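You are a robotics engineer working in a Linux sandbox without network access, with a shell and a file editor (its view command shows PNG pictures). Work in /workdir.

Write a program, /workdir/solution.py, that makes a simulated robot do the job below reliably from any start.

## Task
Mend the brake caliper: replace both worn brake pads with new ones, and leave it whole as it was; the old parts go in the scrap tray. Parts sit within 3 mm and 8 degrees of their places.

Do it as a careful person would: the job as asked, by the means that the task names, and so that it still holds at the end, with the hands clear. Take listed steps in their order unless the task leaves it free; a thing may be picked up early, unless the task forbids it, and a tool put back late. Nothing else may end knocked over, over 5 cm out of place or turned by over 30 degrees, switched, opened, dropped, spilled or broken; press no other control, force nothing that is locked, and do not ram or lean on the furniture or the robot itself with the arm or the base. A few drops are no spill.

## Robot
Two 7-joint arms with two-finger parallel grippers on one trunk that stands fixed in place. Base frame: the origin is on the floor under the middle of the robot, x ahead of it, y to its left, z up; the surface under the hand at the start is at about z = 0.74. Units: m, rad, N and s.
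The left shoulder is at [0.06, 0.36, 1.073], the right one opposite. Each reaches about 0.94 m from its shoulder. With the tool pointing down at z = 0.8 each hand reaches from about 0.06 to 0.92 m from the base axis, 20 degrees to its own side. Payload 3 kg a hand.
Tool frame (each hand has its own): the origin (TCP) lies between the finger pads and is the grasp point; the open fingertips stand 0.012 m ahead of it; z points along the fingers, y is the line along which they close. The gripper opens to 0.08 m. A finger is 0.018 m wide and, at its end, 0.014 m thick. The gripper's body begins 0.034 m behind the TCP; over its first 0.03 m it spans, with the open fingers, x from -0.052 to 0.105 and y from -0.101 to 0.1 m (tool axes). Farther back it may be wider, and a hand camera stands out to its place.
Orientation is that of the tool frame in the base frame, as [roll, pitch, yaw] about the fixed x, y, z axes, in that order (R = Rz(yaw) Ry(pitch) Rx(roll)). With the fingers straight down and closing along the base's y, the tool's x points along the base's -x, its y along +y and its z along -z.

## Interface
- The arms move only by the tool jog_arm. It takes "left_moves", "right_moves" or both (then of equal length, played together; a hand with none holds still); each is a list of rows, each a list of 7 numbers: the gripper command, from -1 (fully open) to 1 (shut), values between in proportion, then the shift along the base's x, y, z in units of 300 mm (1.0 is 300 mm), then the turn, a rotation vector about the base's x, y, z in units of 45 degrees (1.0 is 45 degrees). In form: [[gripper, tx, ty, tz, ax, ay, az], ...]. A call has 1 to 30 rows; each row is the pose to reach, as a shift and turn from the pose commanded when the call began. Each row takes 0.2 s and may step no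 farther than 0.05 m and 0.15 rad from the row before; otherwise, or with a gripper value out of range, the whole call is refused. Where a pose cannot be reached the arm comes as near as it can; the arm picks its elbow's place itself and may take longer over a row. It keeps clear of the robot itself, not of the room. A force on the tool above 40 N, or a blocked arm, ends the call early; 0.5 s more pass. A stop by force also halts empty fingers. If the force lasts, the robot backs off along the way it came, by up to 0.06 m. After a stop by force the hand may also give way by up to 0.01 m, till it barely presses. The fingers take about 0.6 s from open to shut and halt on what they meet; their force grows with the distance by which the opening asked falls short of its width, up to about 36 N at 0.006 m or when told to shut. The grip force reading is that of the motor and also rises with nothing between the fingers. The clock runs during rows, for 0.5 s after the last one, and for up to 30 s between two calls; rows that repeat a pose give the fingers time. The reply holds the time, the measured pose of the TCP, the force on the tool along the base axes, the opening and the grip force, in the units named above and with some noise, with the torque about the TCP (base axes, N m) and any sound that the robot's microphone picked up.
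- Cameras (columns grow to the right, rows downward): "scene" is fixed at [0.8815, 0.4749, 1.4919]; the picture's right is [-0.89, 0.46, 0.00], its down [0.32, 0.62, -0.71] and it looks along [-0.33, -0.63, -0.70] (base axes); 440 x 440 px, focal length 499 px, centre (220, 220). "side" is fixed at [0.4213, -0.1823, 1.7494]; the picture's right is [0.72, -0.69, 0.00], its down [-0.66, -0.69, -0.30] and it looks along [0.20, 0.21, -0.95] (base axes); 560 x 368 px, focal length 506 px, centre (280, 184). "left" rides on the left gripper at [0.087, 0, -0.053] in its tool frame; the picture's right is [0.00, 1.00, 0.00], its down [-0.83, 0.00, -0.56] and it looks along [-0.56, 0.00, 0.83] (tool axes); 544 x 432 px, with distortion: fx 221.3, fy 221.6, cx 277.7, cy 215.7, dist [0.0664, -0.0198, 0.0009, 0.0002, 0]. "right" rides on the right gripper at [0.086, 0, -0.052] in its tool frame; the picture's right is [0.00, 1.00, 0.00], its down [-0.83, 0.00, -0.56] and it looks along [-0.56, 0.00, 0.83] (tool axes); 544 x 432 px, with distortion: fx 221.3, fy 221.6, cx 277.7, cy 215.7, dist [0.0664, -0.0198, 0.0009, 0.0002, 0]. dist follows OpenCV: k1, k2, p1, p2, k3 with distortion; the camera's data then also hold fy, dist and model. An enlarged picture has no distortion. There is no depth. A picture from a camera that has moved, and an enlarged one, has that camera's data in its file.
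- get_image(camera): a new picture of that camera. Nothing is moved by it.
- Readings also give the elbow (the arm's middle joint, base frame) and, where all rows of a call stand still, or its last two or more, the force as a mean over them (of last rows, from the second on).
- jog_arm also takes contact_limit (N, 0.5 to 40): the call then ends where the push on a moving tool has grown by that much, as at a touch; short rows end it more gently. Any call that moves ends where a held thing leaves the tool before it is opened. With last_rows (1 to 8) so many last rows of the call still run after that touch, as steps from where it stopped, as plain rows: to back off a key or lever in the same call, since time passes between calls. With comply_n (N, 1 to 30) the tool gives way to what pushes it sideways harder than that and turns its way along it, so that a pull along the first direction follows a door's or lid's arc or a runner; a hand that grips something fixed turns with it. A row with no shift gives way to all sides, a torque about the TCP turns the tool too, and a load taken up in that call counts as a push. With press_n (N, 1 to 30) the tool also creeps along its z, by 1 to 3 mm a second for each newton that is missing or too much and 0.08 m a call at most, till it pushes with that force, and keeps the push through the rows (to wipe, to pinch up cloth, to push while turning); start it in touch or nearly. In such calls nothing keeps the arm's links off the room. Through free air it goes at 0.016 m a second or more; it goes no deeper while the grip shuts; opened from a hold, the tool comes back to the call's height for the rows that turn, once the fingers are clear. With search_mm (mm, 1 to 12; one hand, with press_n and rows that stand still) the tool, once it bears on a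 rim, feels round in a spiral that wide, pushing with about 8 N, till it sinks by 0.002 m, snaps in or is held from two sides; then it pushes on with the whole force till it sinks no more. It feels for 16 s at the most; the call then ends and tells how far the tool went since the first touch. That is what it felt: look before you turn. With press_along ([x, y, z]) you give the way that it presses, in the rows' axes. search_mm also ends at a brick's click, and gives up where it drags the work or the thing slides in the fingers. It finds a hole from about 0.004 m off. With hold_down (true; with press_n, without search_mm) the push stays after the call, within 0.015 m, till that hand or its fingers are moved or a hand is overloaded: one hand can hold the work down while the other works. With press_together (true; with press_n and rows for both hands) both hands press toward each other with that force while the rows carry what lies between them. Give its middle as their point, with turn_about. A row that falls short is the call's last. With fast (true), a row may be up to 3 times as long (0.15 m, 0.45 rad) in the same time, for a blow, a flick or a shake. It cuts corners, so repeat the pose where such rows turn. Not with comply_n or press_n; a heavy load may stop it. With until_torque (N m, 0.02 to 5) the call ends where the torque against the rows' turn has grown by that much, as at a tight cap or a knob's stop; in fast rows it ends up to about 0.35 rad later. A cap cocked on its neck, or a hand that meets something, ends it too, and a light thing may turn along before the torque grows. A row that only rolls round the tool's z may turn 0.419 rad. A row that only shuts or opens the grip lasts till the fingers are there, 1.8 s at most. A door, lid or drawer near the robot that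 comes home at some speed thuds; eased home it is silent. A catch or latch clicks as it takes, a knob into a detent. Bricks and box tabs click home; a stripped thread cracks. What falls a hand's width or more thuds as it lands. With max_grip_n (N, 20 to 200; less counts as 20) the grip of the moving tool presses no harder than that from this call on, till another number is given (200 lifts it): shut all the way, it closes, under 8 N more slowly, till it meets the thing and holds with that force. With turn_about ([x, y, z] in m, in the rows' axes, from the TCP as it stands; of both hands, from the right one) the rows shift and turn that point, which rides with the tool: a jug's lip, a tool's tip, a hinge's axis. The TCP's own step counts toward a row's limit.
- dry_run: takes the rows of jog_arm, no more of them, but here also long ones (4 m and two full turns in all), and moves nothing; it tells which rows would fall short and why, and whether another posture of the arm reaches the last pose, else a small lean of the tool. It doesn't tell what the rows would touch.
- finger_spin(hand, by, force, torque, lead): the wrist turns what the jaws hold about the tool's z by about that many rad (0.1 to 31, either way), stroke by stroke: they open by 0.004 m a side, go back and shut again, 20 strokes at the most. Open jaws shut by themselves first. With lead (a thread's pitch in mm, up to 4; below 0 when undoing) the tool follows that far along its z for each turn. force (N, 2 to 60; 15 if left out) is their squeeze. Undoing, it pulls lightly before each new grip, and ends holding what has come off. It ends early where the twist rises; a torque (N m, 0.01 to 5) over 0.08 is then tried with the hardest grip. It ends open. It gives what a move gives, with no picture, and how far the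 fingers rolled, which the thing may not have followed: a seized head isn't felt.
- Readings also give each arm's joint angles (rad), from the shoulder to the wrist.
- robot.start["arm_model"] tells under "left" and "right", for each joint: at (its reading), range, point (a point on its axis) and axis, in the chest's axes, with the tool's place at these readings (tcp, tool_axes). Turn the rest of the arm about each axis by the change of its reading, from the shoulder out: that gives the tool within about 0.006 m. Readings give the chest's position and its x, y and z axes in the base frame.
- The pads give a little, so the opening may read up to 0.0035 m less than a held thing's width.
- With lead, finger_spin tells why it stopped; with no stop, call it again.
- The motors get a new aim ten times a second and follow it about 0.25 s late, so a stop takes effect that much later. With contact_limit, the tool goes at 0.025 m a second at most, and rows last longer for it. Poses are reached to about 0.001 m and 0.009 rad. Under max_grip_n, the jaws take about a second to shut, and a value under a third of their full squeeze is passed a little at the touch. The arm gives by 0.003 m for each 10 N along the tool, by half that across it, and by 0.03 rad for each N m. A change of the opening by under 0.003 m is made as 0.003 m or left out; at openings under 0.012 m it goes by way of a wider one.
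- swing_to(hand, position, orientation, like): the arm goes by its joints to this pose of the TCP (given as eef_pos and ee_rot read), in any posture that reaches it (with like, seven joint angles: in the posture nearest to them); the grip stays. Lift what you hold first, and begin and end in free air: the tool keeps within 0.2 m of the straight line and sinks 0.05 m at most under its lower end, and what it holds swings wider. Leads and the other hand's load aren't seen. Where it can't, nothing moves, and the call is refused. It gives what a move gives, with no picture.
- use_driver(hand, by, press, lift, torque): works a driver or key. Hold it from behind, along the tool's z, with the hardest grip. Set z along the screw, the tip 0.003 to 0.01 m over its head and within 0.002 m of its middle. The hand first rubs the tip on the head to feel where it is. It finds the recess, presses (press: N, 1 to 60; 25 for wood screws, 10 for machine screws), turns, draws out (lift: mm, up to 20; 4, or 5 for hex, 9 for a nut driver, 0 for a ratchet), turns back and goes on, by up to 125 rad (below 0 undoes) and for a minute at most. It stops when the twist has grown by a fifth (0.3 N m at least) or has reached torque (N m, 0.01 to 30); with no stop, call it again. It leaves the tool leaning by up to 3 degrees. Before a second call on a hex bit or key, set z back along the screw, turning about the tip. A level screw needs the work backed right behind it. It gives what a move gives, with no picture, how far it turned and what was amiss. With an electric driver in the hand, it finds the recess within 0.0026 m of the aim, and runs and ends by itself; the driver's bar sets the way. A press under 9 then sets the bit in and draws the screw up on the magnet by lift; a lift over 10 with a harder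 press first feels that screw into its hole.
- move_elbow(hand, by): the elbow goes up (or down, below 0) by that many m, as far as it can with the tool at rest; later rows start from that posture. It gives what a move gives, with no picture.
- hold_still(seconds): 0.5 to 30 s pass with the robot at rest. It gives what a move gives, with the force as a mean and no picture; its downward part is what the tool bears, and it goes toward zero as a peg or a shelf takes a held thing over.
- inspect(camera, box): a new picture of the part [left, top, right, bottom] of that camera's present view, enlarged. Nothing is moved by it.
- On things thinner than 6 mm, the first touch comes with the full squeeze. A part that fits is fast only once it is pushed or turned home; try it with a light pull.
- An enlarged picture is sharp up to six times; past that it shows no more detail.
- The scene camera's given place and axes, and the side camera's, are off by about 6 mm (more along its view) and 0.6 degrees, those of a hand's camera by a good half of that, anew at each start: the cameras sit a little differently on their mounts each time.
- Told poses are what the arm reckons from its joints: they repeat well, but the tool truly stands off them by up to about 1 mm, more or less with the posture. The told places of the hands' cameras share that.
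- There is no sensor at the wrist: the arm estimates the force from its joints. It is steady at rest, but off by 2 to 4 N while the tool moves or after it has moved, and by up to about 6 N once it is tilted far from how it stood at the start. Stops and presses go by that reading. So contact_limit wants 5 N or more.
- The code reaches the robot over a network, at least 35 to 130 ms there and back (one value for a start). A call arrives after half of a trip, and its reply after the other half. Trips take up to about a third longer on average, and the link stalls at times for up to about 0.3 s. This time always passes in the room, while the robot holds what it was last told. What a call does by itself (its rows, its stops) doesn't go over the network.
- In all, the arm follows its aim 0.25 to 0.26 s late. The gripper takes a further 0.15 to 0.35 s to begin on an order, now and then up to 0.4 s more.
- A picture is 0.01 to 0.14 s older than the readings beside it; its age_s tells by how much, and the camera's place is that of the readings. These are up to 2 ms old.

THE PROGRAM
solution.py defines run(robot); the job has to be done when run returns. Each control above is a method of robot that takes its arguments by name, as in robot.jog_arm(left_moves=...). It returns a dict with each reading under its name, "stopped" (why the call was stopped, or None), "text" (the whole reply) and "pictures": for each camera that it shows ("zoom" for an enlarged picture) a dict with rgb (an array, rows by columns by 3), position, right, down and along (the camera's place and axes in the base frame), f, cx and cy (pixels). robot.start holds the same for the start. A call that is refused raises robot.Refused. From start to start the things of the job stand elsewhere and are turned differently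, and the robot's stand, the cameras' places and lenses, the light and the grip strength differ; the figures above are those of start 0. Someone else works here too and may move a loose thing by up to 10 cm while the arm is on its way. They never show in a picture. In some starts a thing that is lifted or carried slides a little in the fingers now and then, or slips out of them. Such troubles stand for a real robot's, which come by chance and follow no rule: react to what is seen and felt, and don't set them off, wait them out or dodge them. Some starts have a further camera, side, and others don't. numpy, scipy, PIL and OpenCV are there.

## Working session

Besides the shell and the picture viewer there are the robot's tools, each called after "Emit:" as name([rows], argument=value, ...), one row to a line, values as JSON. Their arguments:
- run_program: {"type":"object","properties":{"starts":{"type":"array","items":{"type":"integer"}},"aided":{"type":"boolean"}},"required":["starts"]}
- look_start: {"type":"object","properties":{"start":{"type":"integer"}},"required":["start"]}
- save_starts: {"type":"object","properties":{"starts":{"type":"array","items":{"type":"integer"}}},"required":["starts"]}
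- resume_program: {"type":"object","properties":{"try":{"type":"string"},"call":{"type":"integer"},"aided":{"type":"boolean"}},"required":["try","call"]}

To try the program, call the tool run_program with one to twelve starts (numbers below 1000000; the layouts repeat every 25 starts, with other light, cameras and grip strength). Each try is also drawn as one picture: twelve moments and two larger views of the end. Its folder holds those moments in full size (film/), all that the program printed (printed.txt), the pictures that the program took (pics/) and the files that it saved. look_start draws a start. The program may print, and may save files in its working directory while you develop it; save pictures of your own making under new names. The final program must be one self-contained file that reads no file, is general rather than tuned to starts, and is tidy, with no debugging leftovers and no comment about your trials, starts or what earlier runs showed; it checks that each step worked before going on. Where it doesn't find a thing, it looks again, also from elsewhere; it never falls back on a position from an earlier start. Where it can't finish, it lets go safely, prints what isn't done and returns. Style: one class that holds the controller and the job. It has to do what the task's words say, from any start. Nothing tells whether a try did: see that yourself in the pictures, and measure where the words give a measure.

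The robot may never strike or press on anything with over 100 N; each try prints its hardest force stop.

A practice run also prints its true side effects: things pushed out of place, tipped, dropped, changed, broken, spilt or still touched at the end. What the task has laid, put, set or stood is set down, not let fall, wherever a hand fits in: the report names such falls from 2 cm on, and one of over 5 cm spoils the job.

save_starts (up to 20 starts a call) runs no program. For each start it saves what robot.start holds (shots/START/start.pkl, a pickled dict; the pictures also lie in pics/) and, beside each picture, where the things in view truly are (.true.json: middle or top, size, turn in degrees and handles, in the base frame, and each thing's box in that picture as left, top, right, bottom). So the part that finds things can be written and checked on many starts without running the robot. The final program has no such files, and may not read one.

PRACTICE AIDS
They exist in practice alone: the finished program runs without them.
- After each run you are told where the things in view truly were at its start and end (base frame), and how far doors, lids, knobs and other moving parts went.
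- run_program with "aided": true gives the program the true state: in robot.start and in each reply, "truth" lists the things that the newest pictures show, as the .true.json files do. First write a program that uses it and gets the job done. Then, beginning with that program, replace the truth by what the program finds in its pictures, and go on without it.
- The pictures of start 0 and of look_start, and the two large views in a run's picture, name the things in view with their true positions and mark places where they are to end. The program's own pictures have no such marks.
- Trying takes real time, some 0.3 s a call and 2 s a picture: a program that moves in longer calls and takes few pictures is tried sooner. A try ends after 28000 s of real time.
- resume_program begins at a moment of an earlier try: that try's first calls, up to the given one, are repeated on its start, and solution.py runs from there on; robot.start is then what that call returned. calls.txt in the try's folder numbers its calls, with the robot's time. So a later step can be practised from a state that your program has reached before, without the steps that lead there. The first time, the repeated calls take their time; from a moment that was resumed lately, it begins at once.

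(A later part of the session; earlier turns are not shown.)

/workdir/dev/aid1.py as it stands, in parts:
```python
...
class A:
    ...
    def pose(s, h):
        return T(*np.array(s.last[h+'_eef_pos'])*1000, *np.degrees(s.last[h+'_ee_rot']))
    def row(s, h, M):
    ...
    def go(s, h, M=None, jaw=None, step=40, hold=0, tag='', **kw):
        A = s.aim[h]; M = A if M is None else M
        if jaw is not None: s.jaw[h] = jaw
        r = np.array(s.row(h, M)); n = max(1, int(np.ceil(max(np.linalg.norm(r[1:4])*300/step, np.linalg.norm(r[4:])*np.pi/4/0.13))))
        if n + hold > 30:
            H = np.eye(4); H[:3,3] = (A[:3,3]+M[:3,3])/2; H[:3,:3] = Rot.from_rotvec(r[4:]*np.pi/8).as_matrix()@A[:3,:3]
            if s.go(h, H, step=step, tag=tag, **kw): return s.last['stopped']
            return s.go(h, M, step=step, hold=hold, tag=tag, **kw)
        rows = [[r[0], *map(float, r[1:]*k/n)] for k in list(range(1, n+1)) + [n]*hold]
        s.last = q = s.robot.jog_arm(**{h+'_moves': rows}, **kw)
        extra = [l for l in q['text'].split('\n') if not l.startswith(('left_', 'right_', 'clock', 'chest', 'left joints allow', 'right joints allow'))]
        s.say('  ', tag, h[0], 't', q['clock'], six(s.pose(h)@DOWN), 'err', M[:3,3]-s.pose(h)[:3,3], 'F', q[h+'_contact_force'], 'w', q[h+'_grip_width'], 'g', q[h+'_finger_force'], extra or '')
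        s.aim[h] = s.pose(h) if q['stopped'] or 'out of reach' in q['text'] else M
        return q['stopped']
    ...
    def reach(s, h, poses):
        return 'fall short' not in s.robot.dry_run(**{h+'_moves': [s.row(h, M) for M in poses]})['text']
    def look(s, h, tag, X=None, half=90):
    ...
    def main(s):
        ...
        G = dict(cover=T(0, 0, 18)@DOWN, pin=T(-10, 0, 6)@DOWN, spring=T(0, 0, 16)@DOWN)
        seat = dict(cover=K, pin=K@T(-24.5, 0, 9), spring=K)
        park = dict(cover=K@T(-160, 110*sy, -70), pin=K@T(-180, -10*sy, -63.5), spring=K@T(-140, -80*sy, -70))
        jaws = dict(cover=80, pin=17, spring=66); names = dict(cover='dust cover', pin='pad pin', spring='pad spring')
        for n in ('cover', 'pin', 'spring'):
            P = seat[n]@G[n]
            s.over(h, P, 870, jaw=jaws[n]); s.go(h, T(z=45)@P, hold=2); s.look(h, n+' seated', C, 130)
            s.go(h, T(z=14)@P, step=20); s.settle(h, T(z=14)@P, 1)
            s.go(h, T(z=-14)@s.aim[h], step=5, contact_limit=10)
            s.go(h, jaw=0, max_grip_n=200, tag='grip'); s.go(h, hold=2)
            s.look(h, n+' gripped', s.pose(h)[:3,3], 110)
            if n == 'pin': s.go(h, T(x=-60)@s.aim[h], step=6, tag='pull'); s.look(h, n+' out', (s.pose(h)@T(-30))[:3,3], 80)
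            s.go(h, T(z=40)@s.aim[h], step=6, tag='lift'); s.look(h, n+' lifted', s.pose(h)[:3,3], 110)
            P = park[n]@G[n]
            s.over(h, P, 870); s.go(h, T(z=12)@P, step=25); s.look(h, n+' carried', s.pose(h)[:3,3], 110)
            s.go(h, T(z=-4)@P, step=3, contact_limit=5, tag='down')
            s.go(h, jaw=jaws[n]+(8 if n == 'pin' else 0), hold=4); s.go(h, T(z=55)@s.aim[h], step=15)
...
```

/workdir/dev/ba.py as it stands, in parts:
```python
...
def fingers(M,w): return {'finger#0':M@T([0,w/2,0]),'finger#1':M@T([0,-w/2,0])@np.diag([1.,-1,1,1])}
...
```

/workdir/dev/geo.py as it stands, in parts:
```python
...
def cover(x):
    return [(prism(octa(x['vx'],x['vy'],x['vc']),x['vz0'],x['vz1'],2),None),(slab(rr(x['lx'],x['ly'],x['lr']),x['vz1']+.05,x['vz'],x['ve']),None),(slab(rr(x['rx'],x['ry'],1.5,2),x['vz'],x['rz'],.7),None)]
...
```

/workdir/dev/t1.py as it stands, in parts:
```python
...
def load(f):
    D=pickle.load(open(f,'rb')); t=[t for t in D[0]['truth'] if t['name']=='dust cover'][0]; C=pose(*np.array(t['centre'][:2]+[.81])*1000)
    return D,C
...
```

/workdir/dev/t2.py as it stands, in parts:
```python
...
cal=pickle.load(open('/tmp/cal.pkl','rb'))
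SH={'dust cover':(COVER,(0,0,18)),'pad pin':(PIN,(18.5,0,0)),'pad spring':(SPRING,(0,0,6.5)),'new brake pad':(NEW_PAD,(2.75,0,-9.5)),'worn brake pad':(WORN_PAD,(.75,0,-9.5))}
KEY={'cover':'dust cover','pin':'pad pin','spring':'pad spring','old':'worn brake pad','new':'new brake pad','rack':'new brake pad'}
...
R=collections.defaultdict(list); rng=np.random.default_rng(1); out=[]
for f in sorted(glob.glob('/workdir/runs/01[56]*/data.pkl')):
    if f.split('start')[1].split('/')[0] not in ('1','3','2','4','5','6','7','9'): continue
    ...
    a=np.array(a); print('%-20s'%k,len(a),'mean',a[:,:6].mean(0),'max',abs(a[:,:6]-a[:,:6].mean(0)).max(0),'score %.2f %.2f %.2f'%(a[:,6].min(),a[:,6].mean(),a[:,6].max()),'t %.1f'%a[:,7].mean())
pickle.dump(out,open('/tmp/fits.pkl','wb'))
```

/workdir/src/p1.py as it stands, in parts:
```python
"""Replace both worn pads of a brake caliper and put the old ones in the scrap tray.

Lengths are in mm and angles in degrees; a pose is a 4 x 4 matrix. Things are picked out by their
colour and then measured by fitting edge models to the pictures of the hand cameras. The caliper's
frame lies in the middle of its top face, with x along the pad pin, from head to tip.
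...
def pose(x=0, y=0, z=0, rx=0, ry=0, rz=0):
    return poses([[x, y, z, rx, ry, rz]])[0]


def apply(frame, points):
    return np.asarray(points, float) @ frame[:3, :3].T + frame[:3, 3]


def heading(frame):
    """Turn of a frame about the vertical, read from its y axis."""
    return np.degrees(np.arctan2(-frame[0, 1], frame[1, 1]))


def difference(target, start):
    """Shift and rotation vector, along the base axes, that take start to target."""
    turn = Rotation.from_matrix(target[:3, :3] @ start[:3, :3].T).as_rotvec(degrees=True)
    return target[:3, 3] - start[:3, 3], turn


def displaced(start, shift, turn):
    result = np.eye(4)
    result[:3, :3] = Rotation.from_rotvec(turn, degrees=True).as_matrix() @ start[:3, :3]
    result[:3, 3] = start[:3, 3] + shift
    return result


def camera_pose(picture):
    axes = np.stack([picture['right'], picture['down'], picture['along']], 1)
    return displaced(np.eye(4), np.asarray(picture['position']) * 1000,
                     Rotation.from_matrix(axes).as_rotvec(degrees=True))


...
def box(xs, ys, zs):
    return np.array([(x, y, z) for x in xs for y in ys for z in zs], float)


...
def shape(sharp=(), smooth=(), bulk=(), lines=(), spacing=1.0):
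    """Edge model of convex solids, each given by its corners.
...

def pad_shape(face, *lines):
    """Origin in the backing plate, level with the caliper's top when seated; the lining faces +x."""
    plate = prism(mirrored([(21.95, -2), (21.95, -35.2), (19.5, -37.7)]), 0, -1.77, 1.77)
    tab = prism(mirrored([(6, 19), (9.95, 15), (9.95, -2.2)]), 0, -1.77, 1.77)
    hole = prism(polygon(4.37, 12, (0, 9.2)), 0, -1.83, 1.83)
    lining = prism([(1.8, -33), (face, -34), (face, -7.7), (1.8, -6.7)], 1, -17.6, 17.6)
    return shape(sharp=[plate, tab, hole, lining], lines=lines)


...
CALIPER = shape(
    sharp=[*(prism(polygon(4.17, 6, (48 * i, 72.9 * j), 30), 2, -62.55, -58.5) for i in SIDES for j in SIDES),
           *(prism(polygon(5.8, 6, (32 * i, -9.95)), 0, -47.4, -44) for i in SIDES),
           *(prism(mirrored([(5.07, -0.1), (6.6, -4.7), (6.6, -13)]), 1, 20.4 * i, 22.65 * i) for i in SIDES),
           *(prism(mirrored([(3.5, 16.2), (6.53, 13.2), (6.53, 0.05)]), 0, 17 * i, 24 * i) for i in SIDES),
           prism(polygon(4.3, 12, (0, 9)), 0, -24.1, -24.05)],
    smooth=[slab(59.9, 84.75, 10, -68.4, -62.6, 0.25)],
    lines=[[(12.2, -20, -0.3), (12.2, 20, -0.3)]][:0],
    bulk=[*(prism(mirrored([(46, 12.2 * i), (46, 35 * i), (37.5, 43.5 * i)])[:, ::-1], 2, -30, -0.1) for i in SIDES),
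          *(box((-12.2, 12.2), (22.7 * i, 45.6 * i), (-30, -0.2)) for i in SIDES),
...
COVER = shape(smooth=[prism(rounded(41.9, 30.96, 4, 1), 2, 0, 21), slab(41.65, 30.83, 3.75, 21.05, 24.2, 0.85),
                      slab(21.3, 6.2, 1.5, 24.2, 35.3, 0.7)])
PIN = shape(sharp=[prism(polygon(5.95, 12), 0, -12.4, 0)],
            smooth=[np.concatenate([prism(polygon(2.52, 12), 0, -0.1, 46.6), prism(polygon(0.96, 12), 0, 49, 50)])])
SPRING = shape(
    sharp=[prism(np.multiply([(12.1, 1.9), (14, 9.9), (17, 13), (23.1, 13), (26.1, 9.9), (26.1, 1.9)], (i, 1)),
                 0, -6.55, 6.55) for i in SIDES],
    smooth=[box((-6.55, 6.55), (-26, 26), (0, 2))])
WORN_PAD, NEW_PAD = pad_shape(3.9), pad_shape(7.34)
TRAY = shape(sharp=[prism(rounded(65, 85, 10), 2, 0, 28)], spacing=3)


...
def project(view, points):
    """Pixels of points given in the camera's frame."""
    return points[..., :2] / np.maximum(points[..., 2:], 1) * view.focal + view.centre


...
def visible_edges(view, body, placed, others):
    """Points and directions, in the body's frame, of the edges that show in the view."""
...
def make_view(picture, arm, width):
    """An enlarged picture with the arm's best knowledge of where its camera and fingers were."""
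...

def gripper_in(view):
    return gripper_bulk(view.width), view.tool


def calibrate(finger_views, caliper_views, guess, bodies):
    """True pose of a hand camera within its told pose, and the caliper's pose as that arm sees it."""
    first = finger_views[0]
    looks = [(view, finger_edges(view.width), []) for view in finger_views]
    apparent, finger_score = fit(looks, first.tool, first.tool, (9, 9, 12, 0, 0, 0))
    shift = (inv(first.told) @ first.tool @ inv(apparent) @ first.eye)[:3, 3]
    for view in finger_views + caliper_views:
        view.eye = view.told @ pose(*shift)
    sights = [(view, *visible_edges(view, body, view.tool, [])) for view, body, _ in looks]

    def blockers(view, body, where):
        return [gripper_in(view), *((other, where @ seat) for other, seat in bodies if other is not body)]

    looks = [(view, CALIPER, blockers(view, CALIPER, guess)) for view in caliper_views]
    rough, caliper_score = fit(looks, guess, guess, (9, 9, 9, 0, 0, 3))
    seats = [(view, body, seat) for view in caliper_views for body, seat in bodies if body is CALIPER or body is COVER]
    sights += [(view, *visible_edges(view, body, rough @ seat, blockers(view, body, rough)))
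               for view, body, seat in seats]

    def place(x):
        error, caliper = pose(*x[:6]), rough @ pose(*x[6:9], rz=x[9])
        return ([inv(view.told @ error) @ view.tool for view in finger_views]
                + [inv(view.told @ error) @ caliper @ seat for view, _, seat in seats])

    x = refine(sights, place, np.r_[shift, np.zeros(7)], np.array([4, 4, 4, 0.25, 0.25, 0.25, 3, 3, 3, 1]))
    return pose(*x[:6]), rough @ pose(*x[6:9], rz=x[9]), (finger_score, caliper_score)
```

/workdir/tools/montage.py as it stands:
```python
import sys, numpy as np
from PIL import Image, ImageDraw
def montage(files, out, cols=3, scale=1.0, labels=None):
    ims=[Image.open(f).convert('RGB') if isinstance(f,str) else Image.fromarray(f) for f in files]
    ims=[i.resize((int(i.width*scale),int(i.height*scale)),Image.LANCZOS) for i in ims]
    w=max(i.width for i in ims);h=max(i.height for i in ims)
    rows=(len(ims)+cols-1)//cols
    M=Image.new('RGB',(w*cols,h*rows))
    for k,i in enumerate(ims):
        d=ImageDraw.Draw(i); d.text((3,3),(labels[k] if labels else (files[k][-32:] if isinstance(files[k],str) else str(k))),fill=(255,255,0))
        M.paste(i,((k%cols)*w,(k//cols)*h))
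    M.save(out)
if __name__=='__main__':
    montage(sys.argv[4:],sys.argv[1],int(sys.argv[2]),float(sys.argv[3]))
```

View /tmp/a.png

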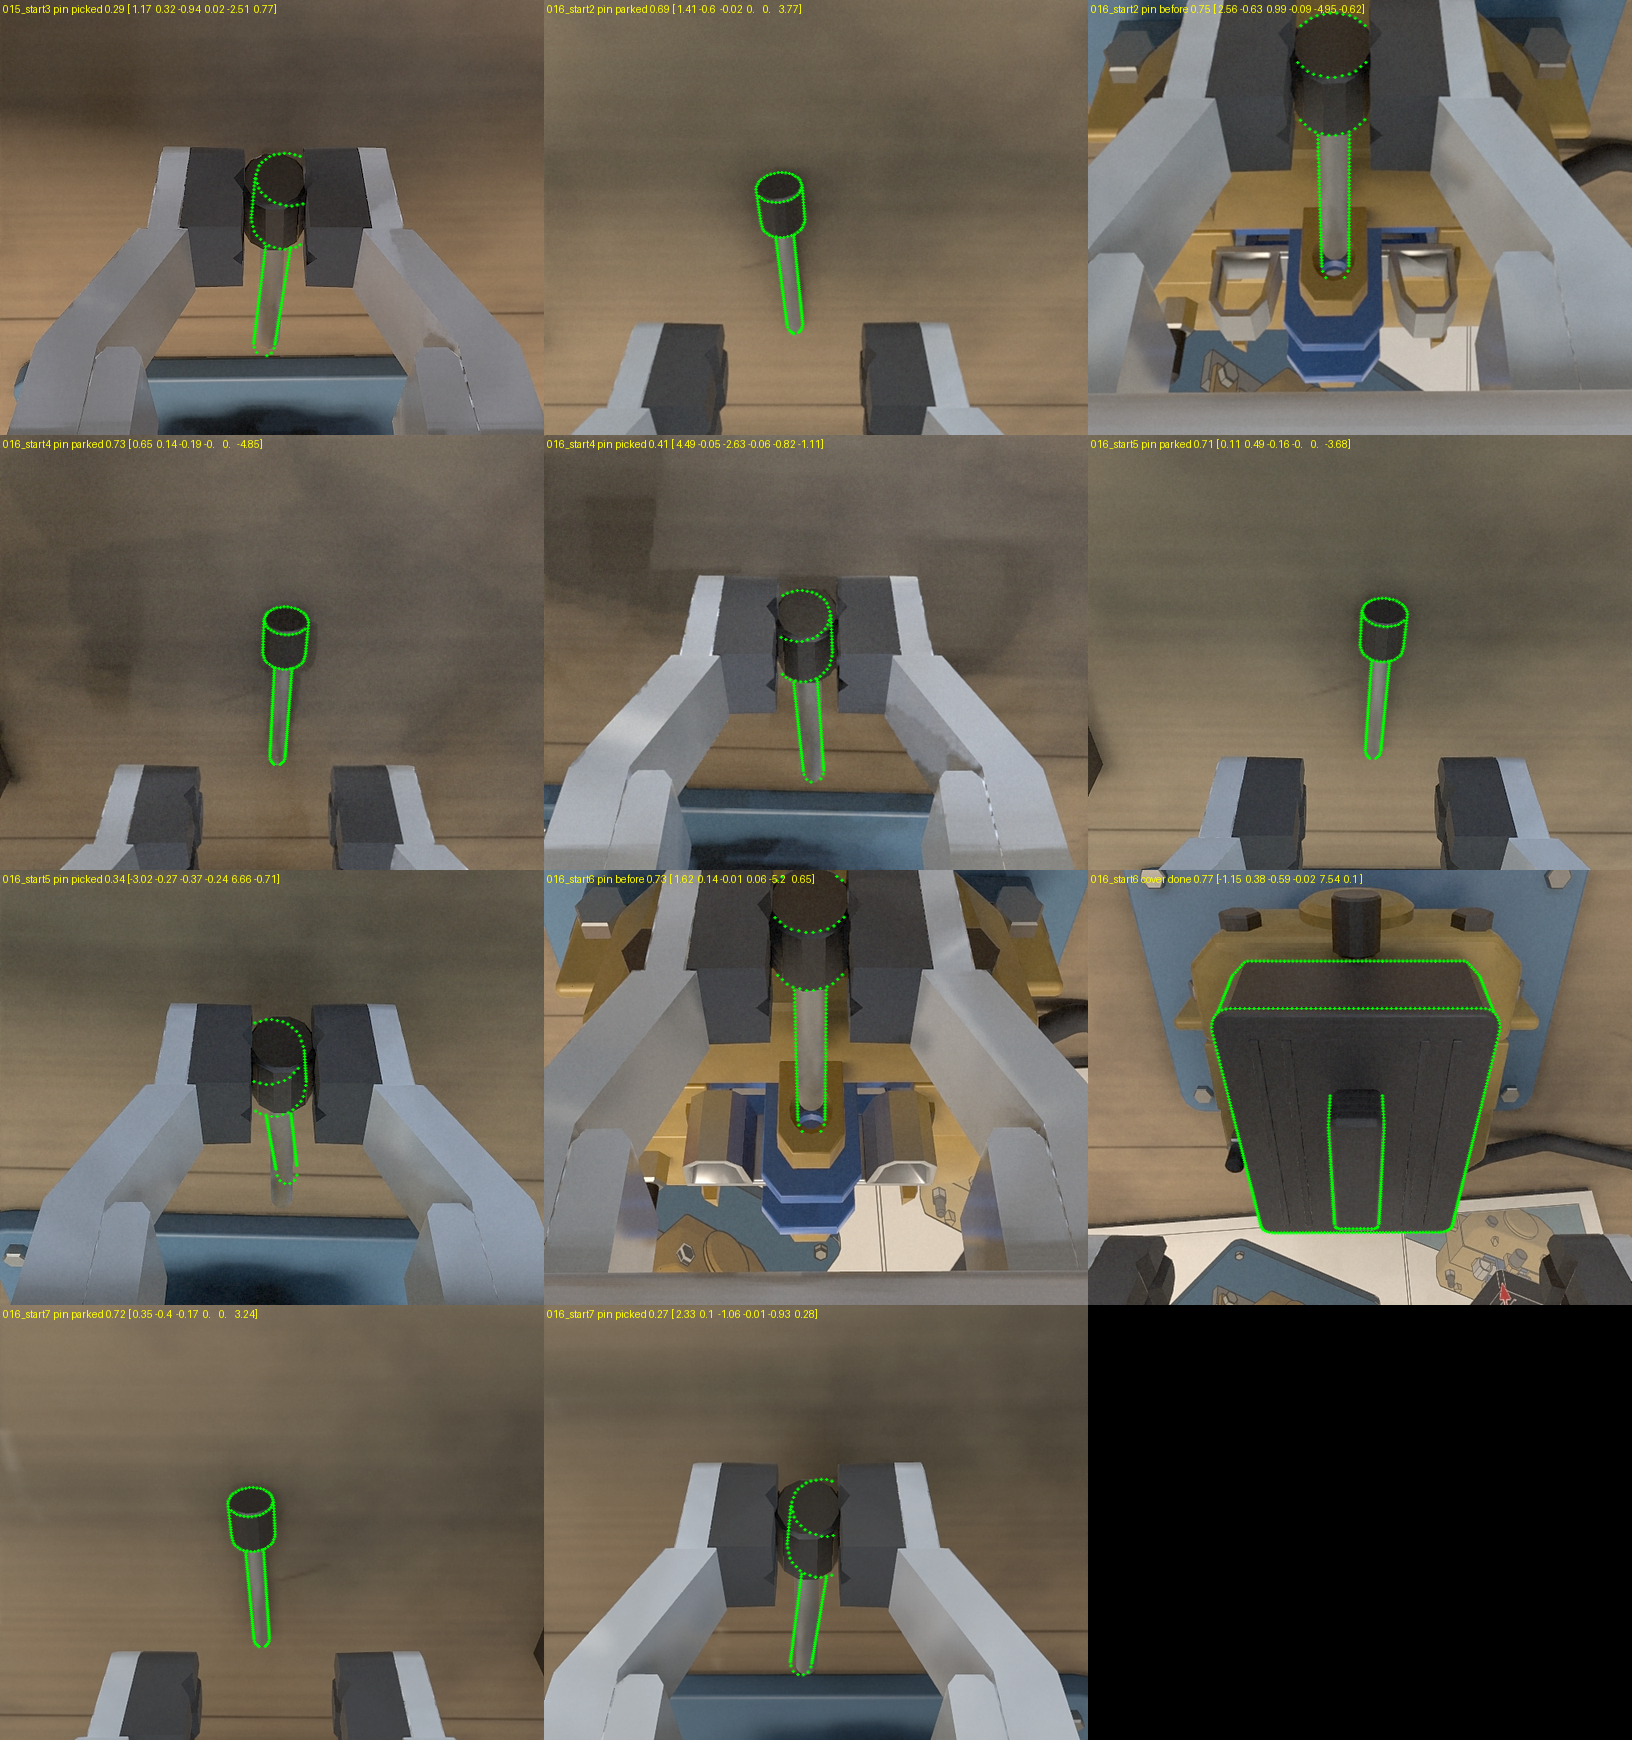

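```bash
cd /workdir/src; python3 - <<'E'
s=open('p1.py').read()
s=s.replace("""    lines=[[(12.2, -20, -0.3), (12.2, 20, -0.3)]][:0],\n""","")
s=s.replace("def pad_shape(face, *lines):","def pad_shape(face, *bulk):").replace("return shape(sharp=[plate, tab, hole, lining], lines=lines)","return shape(sharp=[plate, tab, hole, lining], bulk=bulk)")
s=s.replace("WORN_PAD, NEW_PAD = pad_shape(3.9), pad_shape(7.34)\n","WORN_PAD, NEW_PAD = pad_shape(3.9), pad_shape(7.34)\nRACKED_PAD = pad_shape(7.34, box((-8, 14), (-27, 27), (-46, -20)))\n")
s=s.replace("""def gripper_in(view):""",'''def tints(view):
    """Blueness, redness and brightness of each pixel, against the bench that fills most of the view."""
    logs = np.log(cv2.GaussianBlur(view.rgb, (0, 0), 0.8) + 4.0)
    logs -= np.median(logs[:len(logs) * 2 // 3].reshape(-1, 3), 0)
    return np.dstack([logs[..., 2] - logs[..., 0], logs[..., 0] - logs[..., 1], logs.mean(2)])


def patches(view, colour, level, areas):
    """Middles of the patches of a colour, taken as lying at a level, whose area is within limits."""
    mask = cv2.morphologyEx(cv2.inRange(tints(view), *colour), cv2.MORPH_OPEN, np.ones((2, 2), np.uint8))
    found = []
    for outline in cv2.findContours(mask, cv2.RETR_EXTERNAL, cv2.CHAIN_APPROX_SIMPLE)[0]:
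        rays = np.insert((outline[:, 0] - view.centre) / view.focal, 2, 1, 1) @ view.eye[:3, :3].T
        if rays[:, 2].max() < -0.2:
            points = view.eye[:3, 3] + rays * (level - view.eye[2, 3]) / rays[:, 2:]
            middle, sides, _ = cv2.minAreaRect(points[:, :2].astype(np.float32))
            if areas[0] < np.prod(sides) < areas[1]:
                found.append(np.array([*middle, level]))
    return found


def gripper_in(view):''')
s=s.replace("""    return pose(*x[:6]), rough @ pose(*x[6:9], rz=x[9]), (finger_score, caliper_score)""","""    return pose(*x[:6]), rough @ pose(*x[6:9], rz=x[9]), min(finger_score, caliper_score)""")
open('p1.py','w').write(s)
E
cat > p2.py <<'E'


# --------------------------------------------------------------------------------------- things

DOWN = pose(ry=180)             # the tool with its fingers down, closing along y
UP = np.array([0.0, 0.0, 1.0])
BENCH_BELOW = 70                # the bench lies so far under the caliper's top
SEEN = 0.42                     # least edge score of a thing that is really there
ATTEMPTS = 6

# Limits of blueness, redness and brightness.
STEEL_BLUE = ((0.45, -3, -3), (1.35, -0.25, 3))
BRIGHT_BLUE = ((0.95, -3, -3), (4, -0.2, 3))
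RED = ((-4, 0.42, -3), (0, 4, 3))
BLACK = ((-0.1, -0.4, -4), (0.9, 0.2, -0.4))
GREY = ((0.17, -0.35, -0.7), (0.7, 0.05, 2))
BROWN = ((-0.6, -0.3, -3), (0.7, 0.4, -0.3))


def thing(name, body, middle, radius, colour, areas, rests, **more):
    """A thing's description and state.

    Rests are the ways it can lie on the bench, each a body and its pose over the spot. Parts also
    have a seat on the caliper, a grip point, their width there and the jaw opening to take them.
    """
    return SimpleNamespace(name=name, body=body, middle=middle, radius=radius, colour=colour, areas=areas,
                           rests=rests, pose=None, in_hand=None, seated=False, **more)


def pad(name, body, colour, rests, side):
    return thing(name, body, (0, 0, -9), 50, colour, (300, 5000), rests, side=side,
                 seat=pose(9.75 * side, rz=90 + 90 * side), grip=(0, 0, 15.5), width=19.5, opening=30)


def middle_of(item, where=None):
    return apply(item.pose if where is None else where, item.middle)


def raised(frame, height):
    return pose(z=height) @ frame


def wrapped(angle, centre=0, period=360):
    return (angle - centre + period / 2) % period - period / 2 + centre


class CaliperRepair:
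    """Drives the two arms through the repair. A step that fails raises RuntimeError."""

    def __init__(self, robot):
        self.robot, self.reply = robot, robot.start
        self.left, self.right = self.make_arm('left', 1), self.make_arm('right', -1)
        self.bench = 740.0
        self.caliper = thing('caliper', CALIPER, (0, 0, -64), 130, STEEL_BLUE, (9000, 40000),
                             [(CALIPER, pose(z=BENCH_BELOW))])
        self.tray = thing('scrap tray', TRAY, (0, 0, 20), 130, RED, (9000, 45000), [(TRAY, pose())])
        self.cover = thing('dust cover', COVER, (0, 0, 18), 70, BLACK, (2500, 14000), [(COVER, pose())],
                           seat=pose(), grip=(0, 0, 18), width=61.6, opening=80)
        self.pin = thing('pad pin', PIN, (18, 0, 0), 50, BLACK, (50, 1500), [(PIN, pose(-18, 0, 5.5, ry=4))],
                         seat=pose(-24.5, 0, 9), grip=(-10, 0, 6), width=10.5, opening=18)
        self.spring = thing('pad spring', SPRING, (0, 0, 6.5), 50, GREY, (100, 2500), [(SPRING, pose())],
                            seat=pose(), grip=(0, 0, 16), width=51, opening=66)
        self.worn = [pad(f'{name} worn pad', WORN_PAD, BROWN, [], side)
                     for name, side in (('near', -1), ('far', 1))]
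        self.new = [pad(f'{name} new pad', NEW_PAD, BRIGHT_BLUE, [(RACKED_PAD, pose(z=46, ry=3))], side)
                    for name, side in (('far', 1), ('near', -1))]
        self.parts = [self.cover, self.pin, self.spring, *self.worn, *self.new]
        for part in (self.cover, self.pin, self.spring, *self.worn):
            part.seated = True

    def make_arm(self, name, side):
        picture = self.robot.start['pictures'][name]
        arm = SimpleNamespace(name=name, side=side, lens=picture, opening=80, held=None, lean=0,
                              camera_error=np.eye(4), caliper=None)
        arm.aim = self.tool(arm)
        arm.mount = inv(arm.aim) @ camera_pose(picture)
        return arm

    # ----------------------------------------------------------------------------------- motion

    def tool(self, arm):
        return pose(*np.multiply(self.reply[f'{arm.name}_eef_pos'], 1000),
                    *np.degrees(self.reply[f'{arm.name}_ee_rot']))

    def width(self, arm):
        return self.reply[f'{arm.name}_grip_width'] * 1000

    @staticmethod
    def rows(arm, targets):
        steps = (difference(target, arm.aim) for target in targets)
        return {f'{arm.name}_moves': [[1 - arm.opening / 40, *map(float, shift / 300), *map(float, turn / 45)]
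                                      for shift, turn in steps]}

    def reaches(self, arm, *targets):
        return 'fall short' not in self.robot.dry_run(**self.rows(arm, targets))['text']

    def move(self, arm, target, step=40, hold=0, **options):
        """Go straight, `step` mm a row. Tells whether a touch (contact_limit) ended the move."""
        shift, turn = difference(target, arm.aim)
        count = max(1, int(np.ceil(max(norm(shift) / step, norm(turn) / 7.5))))
        path = [displaced(arm.aim, shift * k / count, turn * k / count) for k in range(1, count + 1)]
        path += [target] * hold
        for first in range(0, len(path), 30):
            self.reply = self.robot.jog_arm(**self.rows(arm, path[first:first + 30]), **options)
            stopped, short = self.reply['stopped'], 'out of reach' in self.reply['text']
            arm.aim = self.tool(arm) if stopped or short else path[first:first + 30][-1]
            if stopped and 'left the tool' not in stopped and 'contact_limit' in options:
                return True
            if stopped and ('left the tool' not in stopped or arm.held):
                raise RuntimeError(stopped)
        return False

    def shift(self, arm, vector, **options):
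        return self.move(arm, pose(*vector) @ arm.aim, **options)

    def settle(self, arm, target):
        """Go to the target and take out the error that friction leaves."""
        self.move(arm, target, step=20)
        for _ in range(2):
            shift, turn = difference(target, self.tool(arm))
            if norm(shift) > 4:
                raise RuntimeError('the hand falls short of its aim')
            if norm(shift) > 0.4 or norm(turn) > 0.4:
                self.move(arm, displaced(arm.aim, shift, turn))

    def open_to(self, arm, opening):
        arm.opening = opening
        self.move(arm, arm.aim, hold=3)

    def safe_level(self, arm):
        """Height of the TCP at which the fingers and what they hold clear the caliper."""
        hang = 12
        if arm.held:
            hang = max(hang, arm.aim[2, 3] - apply(arm.aim @ arm.held.in_hand, arm.held.body.points)[:, 2].min())
        return self.bench + BENCH_BELOW + (36 if self.cover.seated else 20) + hang + 12

    def travel(self, arm, target, level=None):
        """Rise, cross over and come down, turning the wrist the way that it has room for."""
        start, end = (wrapped(heading(frame), -72 * arm.side) for frame in (arm.aim, target))
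        if norm(target[:2, 3] - arm.aim[:2, 3]) > 20 or abs(end - start) > 30:
            level = max(self.safe_level(arm) if level is None else level, target[2, 3])
            if arm.aim[2, 3] < level - 1:
                self.shift(arm, UP * (level - arm.aim[2, 3]), step=15)
            if abs(end - start) > 120:
                halfway = (arm.aim[:2, 3] + target[:2, 3]) / 2
                self.move(arm, pose(*halfway, level, rz=(start + end) / 2) @ DOWN)
            self.move(arm, raised(target, level - target[2, 3]))
            if self.reply[f'{arm.name}_elbow'][1] * arm.side > 0.45:
                self.reply = self.robot.move_elbow(hand=arm.name, by=0.1)
                arm.aim = self.tool(arm)
        if norm(np.r_[difference(target, arm.aim)]) > 0.01:
            self.move(arm, target, step=20)

    def stand_by(self, arm):
        across = self.caliper.pose[1, 3] + 380 * arm.side
        self.travel(arm, pose(450, across, self.bench + 300) @ DOWN)

    def arm_for(self, item):
        """The arm on the thing's side, ready for work, with the other one out of the way."""
        arm, other = (self.left, self.right) if item.pose[1, 3] > 15 else (self.right, self.left)
        self.stand_by(other)
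        if arm.caliper is None:
            self.prepare(arm)
        return arm

    # ----------------------------------------------------------------------------------- seeing

    def look(self, arm, point=None, radius=0):
        """An enlarged picture of what lies within the radius of a point, or the whole view."""
        size = np.array(arm.lens['rgb'].shape[1::-1])
        centre, half = size / 2, size * 0.49
        if point is not None:
            seen = apply(inv(self.tool(arm) @ arm.mount @ arm.camera_error), point)
            scale = arm.lens['f'] / max(seen[2], 30)
            half = size * np.clip(radius * scale / size[1], 0.085, 0.49)
            centre = np.clip(seen[:2] * scale + (arm.lens['cx'], arm.lens['cy']), half, size - half)
        reply = self.robot.inspect(camera=arm.name, box=[*map(float, centre - half), *map(float, centre + half)])
        return make_view(reply['pictures']['zoom'], arm, self.width(arm))

    def place_of(self, arm, item):
        """Where the arm expects a thing; None if that is not known."""
        caliper = self.caliper.pose if arm.caliper is None else arm.caliper
        if item is self.caliper or caliper is None:
            return caliper
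        if item is arm.held:
            return self.tool(arm) @ item.in_hand
        return caliper @ item.seat if item.seated else item.pose

    def measure(self, arm, view, item, guess, spread, pivot=None, body=None):
        """Pose and score of a thing near the guess. Turns are about its middle unless a pivot is given."""
        others = [(other.body, self.place_of(arm, other)) for other in (self.caliper, *self.parts)
                  if other is not item and self.place_of(arm, other) is not None]
        if pivot is None:
            pivot = pose(*middle_of(item, guess), rz=heading(guess))
        return fit([(view, body or item.body, [gripper_in(view), *others])], guess, pivot, spread)

    def scan(self, arm, item, turns, taken=()):
        """Look for a thing in the arm's whole view, away from the points that are taken."""
        level = self.bench + apply(item.rests[0][1], item.middle)[2]
        spots = patches(self.look(arm), item.colour, level, item.areas)
        spots = [spot for spot in spots if all(norm((spot - point)[:2]) > 30 for point in taken)]
        for spot in sorted(spots, key=lambda spot: norm(spot - arm.aim[:3, 3]))[:5]:
            view, results = self.look(arm, spot, item.radius * 1.2), []
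            slack = item.radius / 4
            for body, rest in item.rests:
                for turn in turns:
                    guess = pose(*spot[:2], self.bench, rz=turn) @ rest
                    found, score = self.measure(arm, view, item, guess, (slack, slack, 4, 0, 0, 16), body=body)
                    results.append((score, found, body))
            score, found, body = max(results, key=lambda result: result[0])
            if score > SEEN:
                item.pose, item.body = found, body
                return True
        return False

    def seek(self, arm, item, around, turns=range(0, 360, 30)):
        """Look for a thing from several sides of a point."""
        taken = [middle_of(part) for part in self.parts if part is not item and part.pose is not None
                 and not part.seated and part is not arm.held]
        for dx, dy in ((-70, 0), (-110, 90), (-110, -90), (-200, 0), (0, 0)):
            eyrie = pose(max(around[0] + dx, 380), around[1] + dy, self.bench + 190) @ DOWN
            if self.reaches(arm, eyrie):
                self.travel(arm, eyrie)
                if self.scan(arm, item, turns, taken):
                    return
        raise RuntimeError(f'the {item.name} is nowhere to be seen')

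    def survey(self):
        """Find the caliper, moving the hands only if it does not show from where they are."""
        turns = (-25, 0, 25)
        if not any(self.scan(arm, self.caliper, turns) for arm in (self.left, self.right)):
            self.travel(self.left, pose(450, 330, self.bench + 310) @ DOWN)
            self.seek(self.right, self.caliper, (600, -50), turns)
        self.bench = self.caliper.pose[2, 3] - BENCH_BELOW
        for part in self.parts:
            part.pose = self.place_of(self.left, part)

    def prepare(self, arm):
        """Calibrate the arm's camera on its own fingers and on the caliper."""
        caliper = self.caliper.pose
        arm.lean = next((lean for lean in (0, 8, 16) if self.reaches(
            arm, *(caliper @ pose(25, 0, z, ry=-lean) @ DOWN for z in (90, 15)))), 24)
        bodies = [(CALIPER, pose()), *((part.body, part.seat) for part in self.parts if part.seated)]
        for back in (150, 190, 120):
            self.travel(arm, caliper @ pose(-back, 90 * arm.side, 100) @ DOWN)
            finger_views, caliper_views, mounts = [], [], []
            for opening in (18, 45, 72):
                self.open_to(arm, opening)
                finger_views.append(self.look(arm, arm.aim[:3, 3], 22 + 0.45 * opening))
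                mounts.append(inv(self.tool(arm)) @ finger_views[-1].told)
            for offset in ((-40, 70 * arm.side, 80), (-40, -30 * arm.side, 80), (0, 0, 70)):
                self.move(arm, caliper @ pose(*offset, ry=-arm.lean) @ DOWN, hold=1)
                caliper_views.append(self.look(arm, apply(caliper, (0, 0, -20)), 90))
                mounts.append(inv(self.tool(arm)) @ caliper_views[-1].told)
            mean = np.mean([difference(mount, arm.mount) for mount in mounts], 0)
            arm.mount = displaced(arm.mount, *mean)
            for view in finger_views + caliper_views:
                view.tool = view.told @ inv(arm.mount)
            camera_error, found, score = calibrate(finger_views, caliper_views, caliper, bodies)
            if score > SEEN:
                arm.camera_error, arm.caliper, self.caliper.pose = camera_error, found, found
                self.bench = found[2, 3] - BENCH_BELOW
                return
        raise RuntimeError(f'the {arm.name} camera could not be calibrated')

    def measure_grip(self, arm, view=None):
        """Find how the held part sits in the fingers now."""
        part = arm.held
        view = view or self.look(arm, middle_of(part, self.place_of(arm, part)), part.radius)
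        for spread in ((5, 1, 6, 2, 12, 2), (10, 1.5, 12, 4, 40, 4)):
            found, score = self.measure(arm, view, part, view.tool @ part.in_hand, spread, view.tool)
            if score > SEEN:
                part.in_hand = inv(view.tool) @ found
                return
        raise RuntimeError(f'the {part.name} does not show in the fingers')

    def confirm(self, arm, part, expected, spread):
        """Look at a part that has been let go, and note where it lies."""
        view = self.look(arm, middle_of(part, expected), part.radius)
        part.pose, score = self.measure(arm, view, part, expected, spread)
        if score < SEEN:
            part.pose = expected
            raise RuntimeError(f'the {part.name} is not where it was put')

    # --------------------------------------------------------------------------------- handling

    def grip_pose(self, arm, part):
        """Tool pose on a part such that the tool faces forward when the part is in its seat."""
        where, turn, lean = part.pose, heading(part.seat), 0
        if part in (self.cover, self.spring):
            turn = wrapped(heading(where), heading(arm.caliper), 180) - heading(where)
        elif part is not self.pin:
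            lean = arm.lean
        return where @ pose(*part.grip, rz=turn) @ pose(z=lean / 10, ry=-lean) @ DOWN

    def find(self, arm, part):
        """Measure a part from just above its grip, searching the bench if it is not at its last place."""
        for _ in range(3):
            part.pose = self.place_of(arm, part)
            if part.pose is not None:
                self.travel(arm, raised(self.grip_pose(arm, part), 48))
                view = self.look(arm, middle_of(part), part.radius)
                spread = (3, 3, 3, 3, 5, 4) if part.seated else (12, 12, 1.5, 1, 2, 20)
                found, score = self.measure(arm, view, part, part.pose, spread)
                if score > SEEN:
                    part.pose = found
                    return
            part.seated = False
            self.seek(arm, part, middle_of(part) if part.pose is not None else apply(arm.caliper, (0, 230, 0)))
        raise RuntimeError(f'the {part.name} could not be measured')

    def pick(self, arm, part):
        arm.opening = part.opening
        self.find(arm, part)
        target = self.grip_pose(arm, part)
        target = raised(target, max(0, self.bench + 13.3 - target[2, 3]))
        self.settle(arm, raised(target, 20))
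        self.shift(arm, -20 * UP, step=5, contact_limit=8)
        if self.tool(arm)[2, 3] > target[2, 3] + 2.5:
            raise RuntimeError(f'the fingers met something above the {part.name}')
        arm.opening = 0
        self.move(arm, arm.aim, max_grip_n=20 if part in self.worn else 200)
        self.move(arm, arm.aim, hold=1)
        if abs(self.width(arm) - part.width) > 2.5:
            raise RuntimeError(f'the fingers missed the {part.name}')
        arm.held, part.in_hand, seated, part.seated = part, inv(self.tool(arm)) @ part.pose, part.seated, False
        if part.body is RACKED_PAD:
            part.body = NEW_PAD
        if part is self.pin and seated:
            self.shift(arm, -64 * arm.caliper[:3, 0], step=6)
        else:
            self.shift(arm, UP * (60 if part in self.worn + self.new else 35), step=7)

    def let_go(self, arm, opening, rise=48):
        part, arm.held = arm.held, None
        part.pose = self.tool(arm) @ part.in_hand
        self.open_to(arm, opening)
        self.shift(arm, UP * rise, step=15)

    def lower(self, arm, target):
        """Bring the held part down on what lies under it, which should be at the target."""
        self.move(arm, raised(target, 8), step=20)
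        for limit in (5, 8):
            self.move(arm, raised(target, -4), step=3, contact_limit=limit)
            if self.tool(arm)[2, 3] < target[2, 3] + 3:
                return
        raise RuntimeError(f'something lies under the {arm.held.name}')

    def set_aside(self, arm, part):
        """Lay a part on the bench in front of the caliper."""
        x, y = {self.cover.name: (-160, 110), self.pin.name: (-162, -10)}.get(part.name, (-140, -80))
        spot = arm.caliper @ pose(x, y * arm.side, -BENCH_BELOW) @ part.rests[0][1]
        level = arm.aim[2, 3] if part is self.pin else None
        self.travel(arm, raised(spot @ inv(part.in_hand), 15), level)
        self.measure_grip(arm)
        self.lower(arm, spot @ inv(part.in_hand))
        self.let_go(arm, min(part.opening + 6, 80))
        self.confirm(arm, part, spot, (12, 12, 1.5, 1, 2, 20))

    def scrap(self, arm, part):
        """Lay a worn pad flat in the tray: stand it on its edge and let it swing down in the fingers."""
        if self.tray.pose is None:
            self.seek(arm, self.tray, apply(arm.caliper, (0, -250, 0)), range(-75, 90, 30))
        for _ in range(3):
            self.travel(arm, self.tray.pose @ pose(10, 0, self.safe_level(arm) - self.bench) @ DOWN)
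            view = self.look(arm, middle_of(self.tray), self.tray.radius)
            self.tray.pose, score = self.measure(arm, view, self.tray, self.tray.pose, (15, 15, 1, 0, 0, 10))
            if score > SEEN:
                break
            self.seek(arm, self.tray, middle_of(self.tray), range(-75, 90, 30))
        self.measure_grip(arm)
        foot = apply(part.in_hand, (0, 0, -37.7))
        length, lean = np.hypot(foot[0], foot[2]), np.degrees(np.arctan2(foot[0], foot[2]))
        spot = pose(*apply(self.tray.pose, (25, 35 * part.side, 0))[:2], self.bench + 4, rz=heading(self.tray.pose))

        def swung(pad_tilt, tool_tilt):
            return spot @ pose(ry=-pad_tilt) @ pose(z=length, ry=pad_tilt - tool_tilt) @ DOWN

        first = max(25 - lean, 15)
        self.move(arm, raised(swung(first, first + lean), 80))
        self.lower(arm, raised(swung(first, first + lean), 1))
        for pad_tilt, tool_tilt in ((30, 22), (35, 19), (45, 12), (55, 6), (65, 0), (72, 0)):
            self.move(arm, raised(swung(pad_tilt, tool_tilt), -1), step=4)
        self.let_go(arm, 34, 70)
        thickness = 1.77 if part.side < 0 else 3.9
        lying = spot @ pose(-37.7, 0, thickness, ry=-90) @ pose(rz=heading(part.seat))
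        self.confirm(arm, part, lying, (14, 8, 2, 2, 5, 15))

    def line_up(self, arm, part, way, distance):
        """Hold a part at a distance from its seat, and measure it and the caliper in one picture."""
        target = pose(*-way * distance) @ arm.caliper @ part.seat @ inv(part.in_hand)
        self.travel(arm, target, target[2, 3] if part is self.pin else None)
        view = self.look(arm, middle_of(part, pose(*-way * distance / 2) @ arm.caliper @ part.seat), 65)
        self.measure_grip(arm, view)
        found, score = self.measure(arm, view, self.caliper, arm.caliper, (1.2, 1.2, 1.2, 0, 0, 0.4))
        return found if score > SEEN else arm.caliper

    def slide_in(self, arm, part, way, entry, standoff, nudges, limit, slack):
        """Slide a part along a way to within `slack` of its seat, with a light push.

        Where it catches, it is drawn back, measured again and tried with the next nudge sideways.
        """
        for number, nudge in enumerate(nudges):
            caliper = self.line_up(arm, part, way, standoff + 3 * number)
            home = caliper @ pose(*nudge) @ part.seat @ inv(part.in_hand)
            self.settle(arm, pose(*-way * entry) @ home)
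            start = arm.aim
            self.shift(arm, way * (entry + 1), step=3, contact_limit=limit)
            if (home - self.tool(arm))[:3, 3] @ way < slack:
                return caliper @ part.seat @ inv(part.in_hand)
            self.move(arm, start, step=8)
        raise RuntimeError(f'the {part.name} does not go in')

    def snap_home(self, arm, way, home, overshoot, limit):
        self.shift(arm, way * ((home - self.tool(arm))[:3, 3] @ way + overshoot), step=3, contact_limit=limit)
        self.move(arm, pose(*-way * min((self.tool(arm) - home)[:3, 3] @ way, 3)) @ self.tool(arm))

    def leave_seated(self, arm, part, tolerance):
        self.let_go(arm, part.opening)
        seat = arm.caliper @ part.seat
        self.confirm(arm, part, seat, (4, 3, 4, 3, 8, 4))
        shift, turn = difference(part.pose, seat)
        if norm(shift) > tolerance or norm(turn) > 5:
            raise RuntimeError(f'the {part.name} is not seated')
        part.seated = True

    def fit_pad(self, arm, part):
        nudges = [(dx - 1.15 * part.side, dy, 0) for dx, dy in ((0, 0), (1, 0), (-1, 0), (0, 1.2), (0, -1.2))]
        home = self.slide_in(arm, part, -UP, 42, 60, nudges, 8, 2.5)
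        self.shift(arm, UP)
        self.shift(arm, np.append((home - self.tool(arm))[:2, 3], 0))
        self.shift(arm, -2.5 * UP, step=2, contact_limit=5)
        self.leave_seated(arm, part, 2.5)

    def fit_spring(self, arm, part):
        nudges = [(dx, 0, 0) for dx in (0, 1, -1, 2, -2)]
        self.slide_in(arm, part, -UP, 23, 30, nudges, 6, 2)
        self.leave_seated(arm, part, 2.5)

    def fit_pin(self, arm, part):
        way = arm.caliper[:3, 0]
        nudges = [(0, dy, dz) for dy, dz in ((0, 0), (0, 1.2), (0, -1.2), (1, 0), (-1, 0))]
        home = self.slide_in(arm, part, way, 54, 70, nudges, 10, 9)
        self.snap_home(arm, way, home, 10, 28)
        self.leave_seated(arm, part, 2)

    def fit_cover(self, arm, part):
        nudges = [(dx, dy, 0) for dx, dy in ((0, 0), (1, 0), (-1, 0), (0, 1), (0, -1))]
        home = self.slide_in(arm, part, -UP, 22, 30, nudges, 8, 4)
        self.snap_home(arm, -UP, home, 14, 34)
        self.leave_seated(arm, part, 2)

    def recover(self, arm, part):
        """After a failed step: keep what is still held, else open the fingers, and rise."""
        if arm.held and abs(self.width(arm) - part.width) > 2.5:
            arm.held = None
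        if not arm.held:
            self.open_to(arm, part.opening)
        self.shift(arm, UP * max(0, min(40, self.safe_level(arm) - arm.aim[2, 3])), step=10)

    def carry(self, arm, part, deliver):
        """Take a part and deliver it, starting again from wherever it is when a step fails."""
        for _ in range(ATTEMPTS):
            try:
                if arm.held is not part:
                    self.pick(arm, part)
                deliver(arm, part)
                return
            except RuntimeError as trouble:
                print(f'{part.name}: {trouble}')
                self.recover(arm, part)
        raise RuntimeError(f'gave up on the {part.name}')

    # -------------------------------------------------------------------------------------- job

    def work(self):
        self.survey()
        arm = self.arm_for(self.caliper)
        for part in (self.cover, self.pin, self.spring):
            self.carry(arm, part, self.set_aside)
        arm = self.use(self.right)
        for part in self.worn:
            self.carry(arm, part, self.scrap)
        arm = self.use(self.left)
        for part in self.new:
            self.carry(arm, part, self.fit_pad)
        arm = self.arm_for(self.caliper)
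        self.carry(arm, self.spring, self.fit_spring)
        self.carry(arm, self.pin, self.fit_pin)
        self.carry(arm, self.cover, self.fit_cover)
        self.stand_by(arm)


def run(robot):
    CaliperRepair(robot).work()
E
python3 - <<'E'
s=open('/workdir/src/p2.py').read()
s=s.replace('''    def arm_for(self, item):
        """The arm on the thing's side, ready for work, with the other one out of the way."""
        arm, other = (self.left, self.right) if item.pose[1, 3] > 15 else (self.right, self.left)
        self.stand_by(other)
''','''    def arm_for(self, item):
        return self.use(self.left if item.pose[1, 3] > 15 else self.right)

    def use(self, arm):
        """Get an arm ready for work, with the other one out of the way."""
        self.stand_by(self.right if arm is self.left else self.left)
''')
s=s.replace("part in (self.cover, self.spring):\n            turn","part is self.cover or part is self.spring:\n            turn")
s=s.replace("20 if part in self.worn else 200","20 if part.body is WORN_PAD else 200").replace("60 if part in self.worn + self.new else 35","60 if 'pad' in part.name.split()[-1] else 35")
open('/workdir/job.py','w').write(open('/workdir/src/p1.py').read()+s)
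E
cat > /workdir/dev/wrap.py <<'E'
"""development wrapper: logs calls, fits and truth; the job itself never sees the truth"""
import sys, os, pickle, traceback, importlib, time
sys.path[:0]=['/workdir']
import numpy as np, cv2
import job
importlib.reload(job)
from job import *
np.set_printoptions(precision=1,suppress=True,linewidth=250)
def six(M):
    import warnings
    with warnings.catch_warnings():
        warnings.simplefilter('ignore'); return np.r_[M[:3,3],Rotation.from_matrix(M[:3,:3]).as_euler('xyz',degrees=True)]
class Spy:
    def __init__(s,robot):
        s.r=robot; s.start=robot.start; s.Refused=robot.Refused; s.log=open('log.txt','w'); s.n=0; s.known={}; s.truth=None; s.events=[]; s.t=0
    def say(s,*a): print(*a,file=s.log,flush=True)
    def __getattr__(s,name):
        f=getattr(s.r,name)
        def call(**kw):
            s.n+=1
            try: q=f(**kw)
            except Exception as e: s.say(s.n,name,'EXC',e); raise
            st=[fr.name for fr in traceback.extract_stack() if fr.filename.endswith('job.py')][2:]
            s.t=q.get('clock',s.t)
            if name in('jog_arm','move_elbow','swing_to'):
                h=kw.get('hand') or ('left' if 'left_moves' in kw else 'right')
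                extra=[l for l in q['text'].split('\n') if l and not l.startswith(('left_','right_','clock','chest','left joints allow','right joints allow','stops so far'))]
                P=pose(*np.array(q[h+'_eef_pos'])*1000,*np.degrees(q[h+'_ee_rot']))
                s.say(s.n,'/'.join(x for x in st if x not in('move','carry','work')),h[0],'t',q['clock'],six(P@DOWN),'F',np.array(q[h+'_contact_force']),'w %.1f g %.0f'%(q[h+'_grip_width']*1000,q[h+'_finger_force']),'ey %.2f'%q[h+'_elbow'][1],' | '.join(x[:110] for x in extra))
            elif name=='dry_run':
                if 'fall short' in q['text']: s.say(s.n,'dry_run',q['text'][:150].replace('\n',' '))
            else:
                s.say(s.n,'LOOK','/'.join(st[2:]))
                s.truth=q.get('truth')
                for t in s.truth or ():
                    if 'centre' in t and t['name']!='leaflet':
                        k=(t['name'],tuple(t['centre']),t['yaw'],t['tilt'])
                        if k not in s.known: s.say('        T',*k)
                        s.known[k]=1
            return q
        return call
def run(robot, tweak=None):
    spy=Spy(robot); fits=[]; views=[]; real=job.fit; names={id(v):k for k,v in vars(job).items() if isinstance(v,SimpleNamespace)}
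    def fit(looks,guess,pivot,spread):
        F,sc=real(looks,guess,pivot,spread); v,body,others=looks[0]; nm=names.get(id(body),'fingers')
        st=[fr.name for fr in traceback.extract_stack() if fr.filename.endswith('job.py') and fr.name not in('measure','<genexpr>')]
        if not hasattr(v,'k'):
            v.k=len(views); views.append(dict(rgb=v.rgb,focal=v.focal,centre=v.centre,eye=v.eye,tool=v.tool,width=v.width,call=spy.n,truth=spy.truth))
        P,_=visible_edges(v,body,F,others)
        fits.append(dict(k=v.k,name=nm,by=st[-1],F=F,score=sc,guess=guess,pivot=pivot,spread=spread,px=project(v,apply(inv(v.eye)@F,P)),others=[(names.get(id(b)),w) for b,w in others]))
        if st[-1]!='scan' or sc>.35: spy.say('      fit v%d'%v.k,st[-1],nm,'%.2f'%sc,six(F),'d',six(inv(pivot)@F@inv(guess)@pivot))
        return F,sc
    job.fit=fit
    def pr(*a): spy.say('PRINT',*a); print(f'[{spy.n}]',*[str(x)[:110] for x in a])
    job.print=pr
    try:
        if tweak: tweak(job,spy)
        else: job.run(spy)
    except Exception:
        spy.say(traceback.format_exc()); print(traceback.format_exc()[-500:])
    finally:
        job.fit=real; pickle.dump(dict(views=views,fits=fits),open('fits.pkl','wb'))
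E
cat > /workdir/solution.py <<'E'
import sys; sys.path[:0]=['/workdir/dev']
import importlib, wrap; importlib.reload(wrap)
run = wrap.run
E
cat > /workdir/tools/sv.py <<'E'
"""sv.py COLS SCALE run:v1,v2 ... -> /tmp/a.png with the best fit of each body overlaid"""
import sys; sys.path[:0]=['/workdir/tools']
import pickle, glob, numpy as np, cv2
from montage import montage
cols,scale=int(sys.argv[1]),float(sys.argv[2]); ims=[]; lab=[]
for a in sys.argv[3:]:
    r,ids=a.split(':'); D=pickle.load(open(f'/workdir/runs/{r}/fits.pkl','rb'))
    for i in ids.split(','):
        raw=i.endswith('r'); i=int(i.rstrip('r'))%len(D['views']); v=D['views'][i]; im=((v['rgb']/255.)**.75*255).astype(np.uint8).copy(); best={}
        for f in D['fits']:
            if f['k']==i and f['score']>best.get(f['name'],{'score':-9})['score']: best[f['name']]=f
        for f,c in zip(best.values(),[(0,255,0),(255,0,255),(0,255,255),(255,255,0)]):
            if not raw:
                for x,y in f['px']: cv2.circle(im,(int(x*16),int(y*16)),14,c,-1,cv2.LINE_AA,4)
        ims.append(im); lab.append(f"{r} v{i} c{v['call']} "+' '.join(f"{f['by']} {n} {f['score']:.2f}" for n,f in best.items()))
montage(ims,'/tmp/a.png',cols,scale,lab)
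E
cd /workdir; python3 -c "import job"
```

```text
(no output)
```

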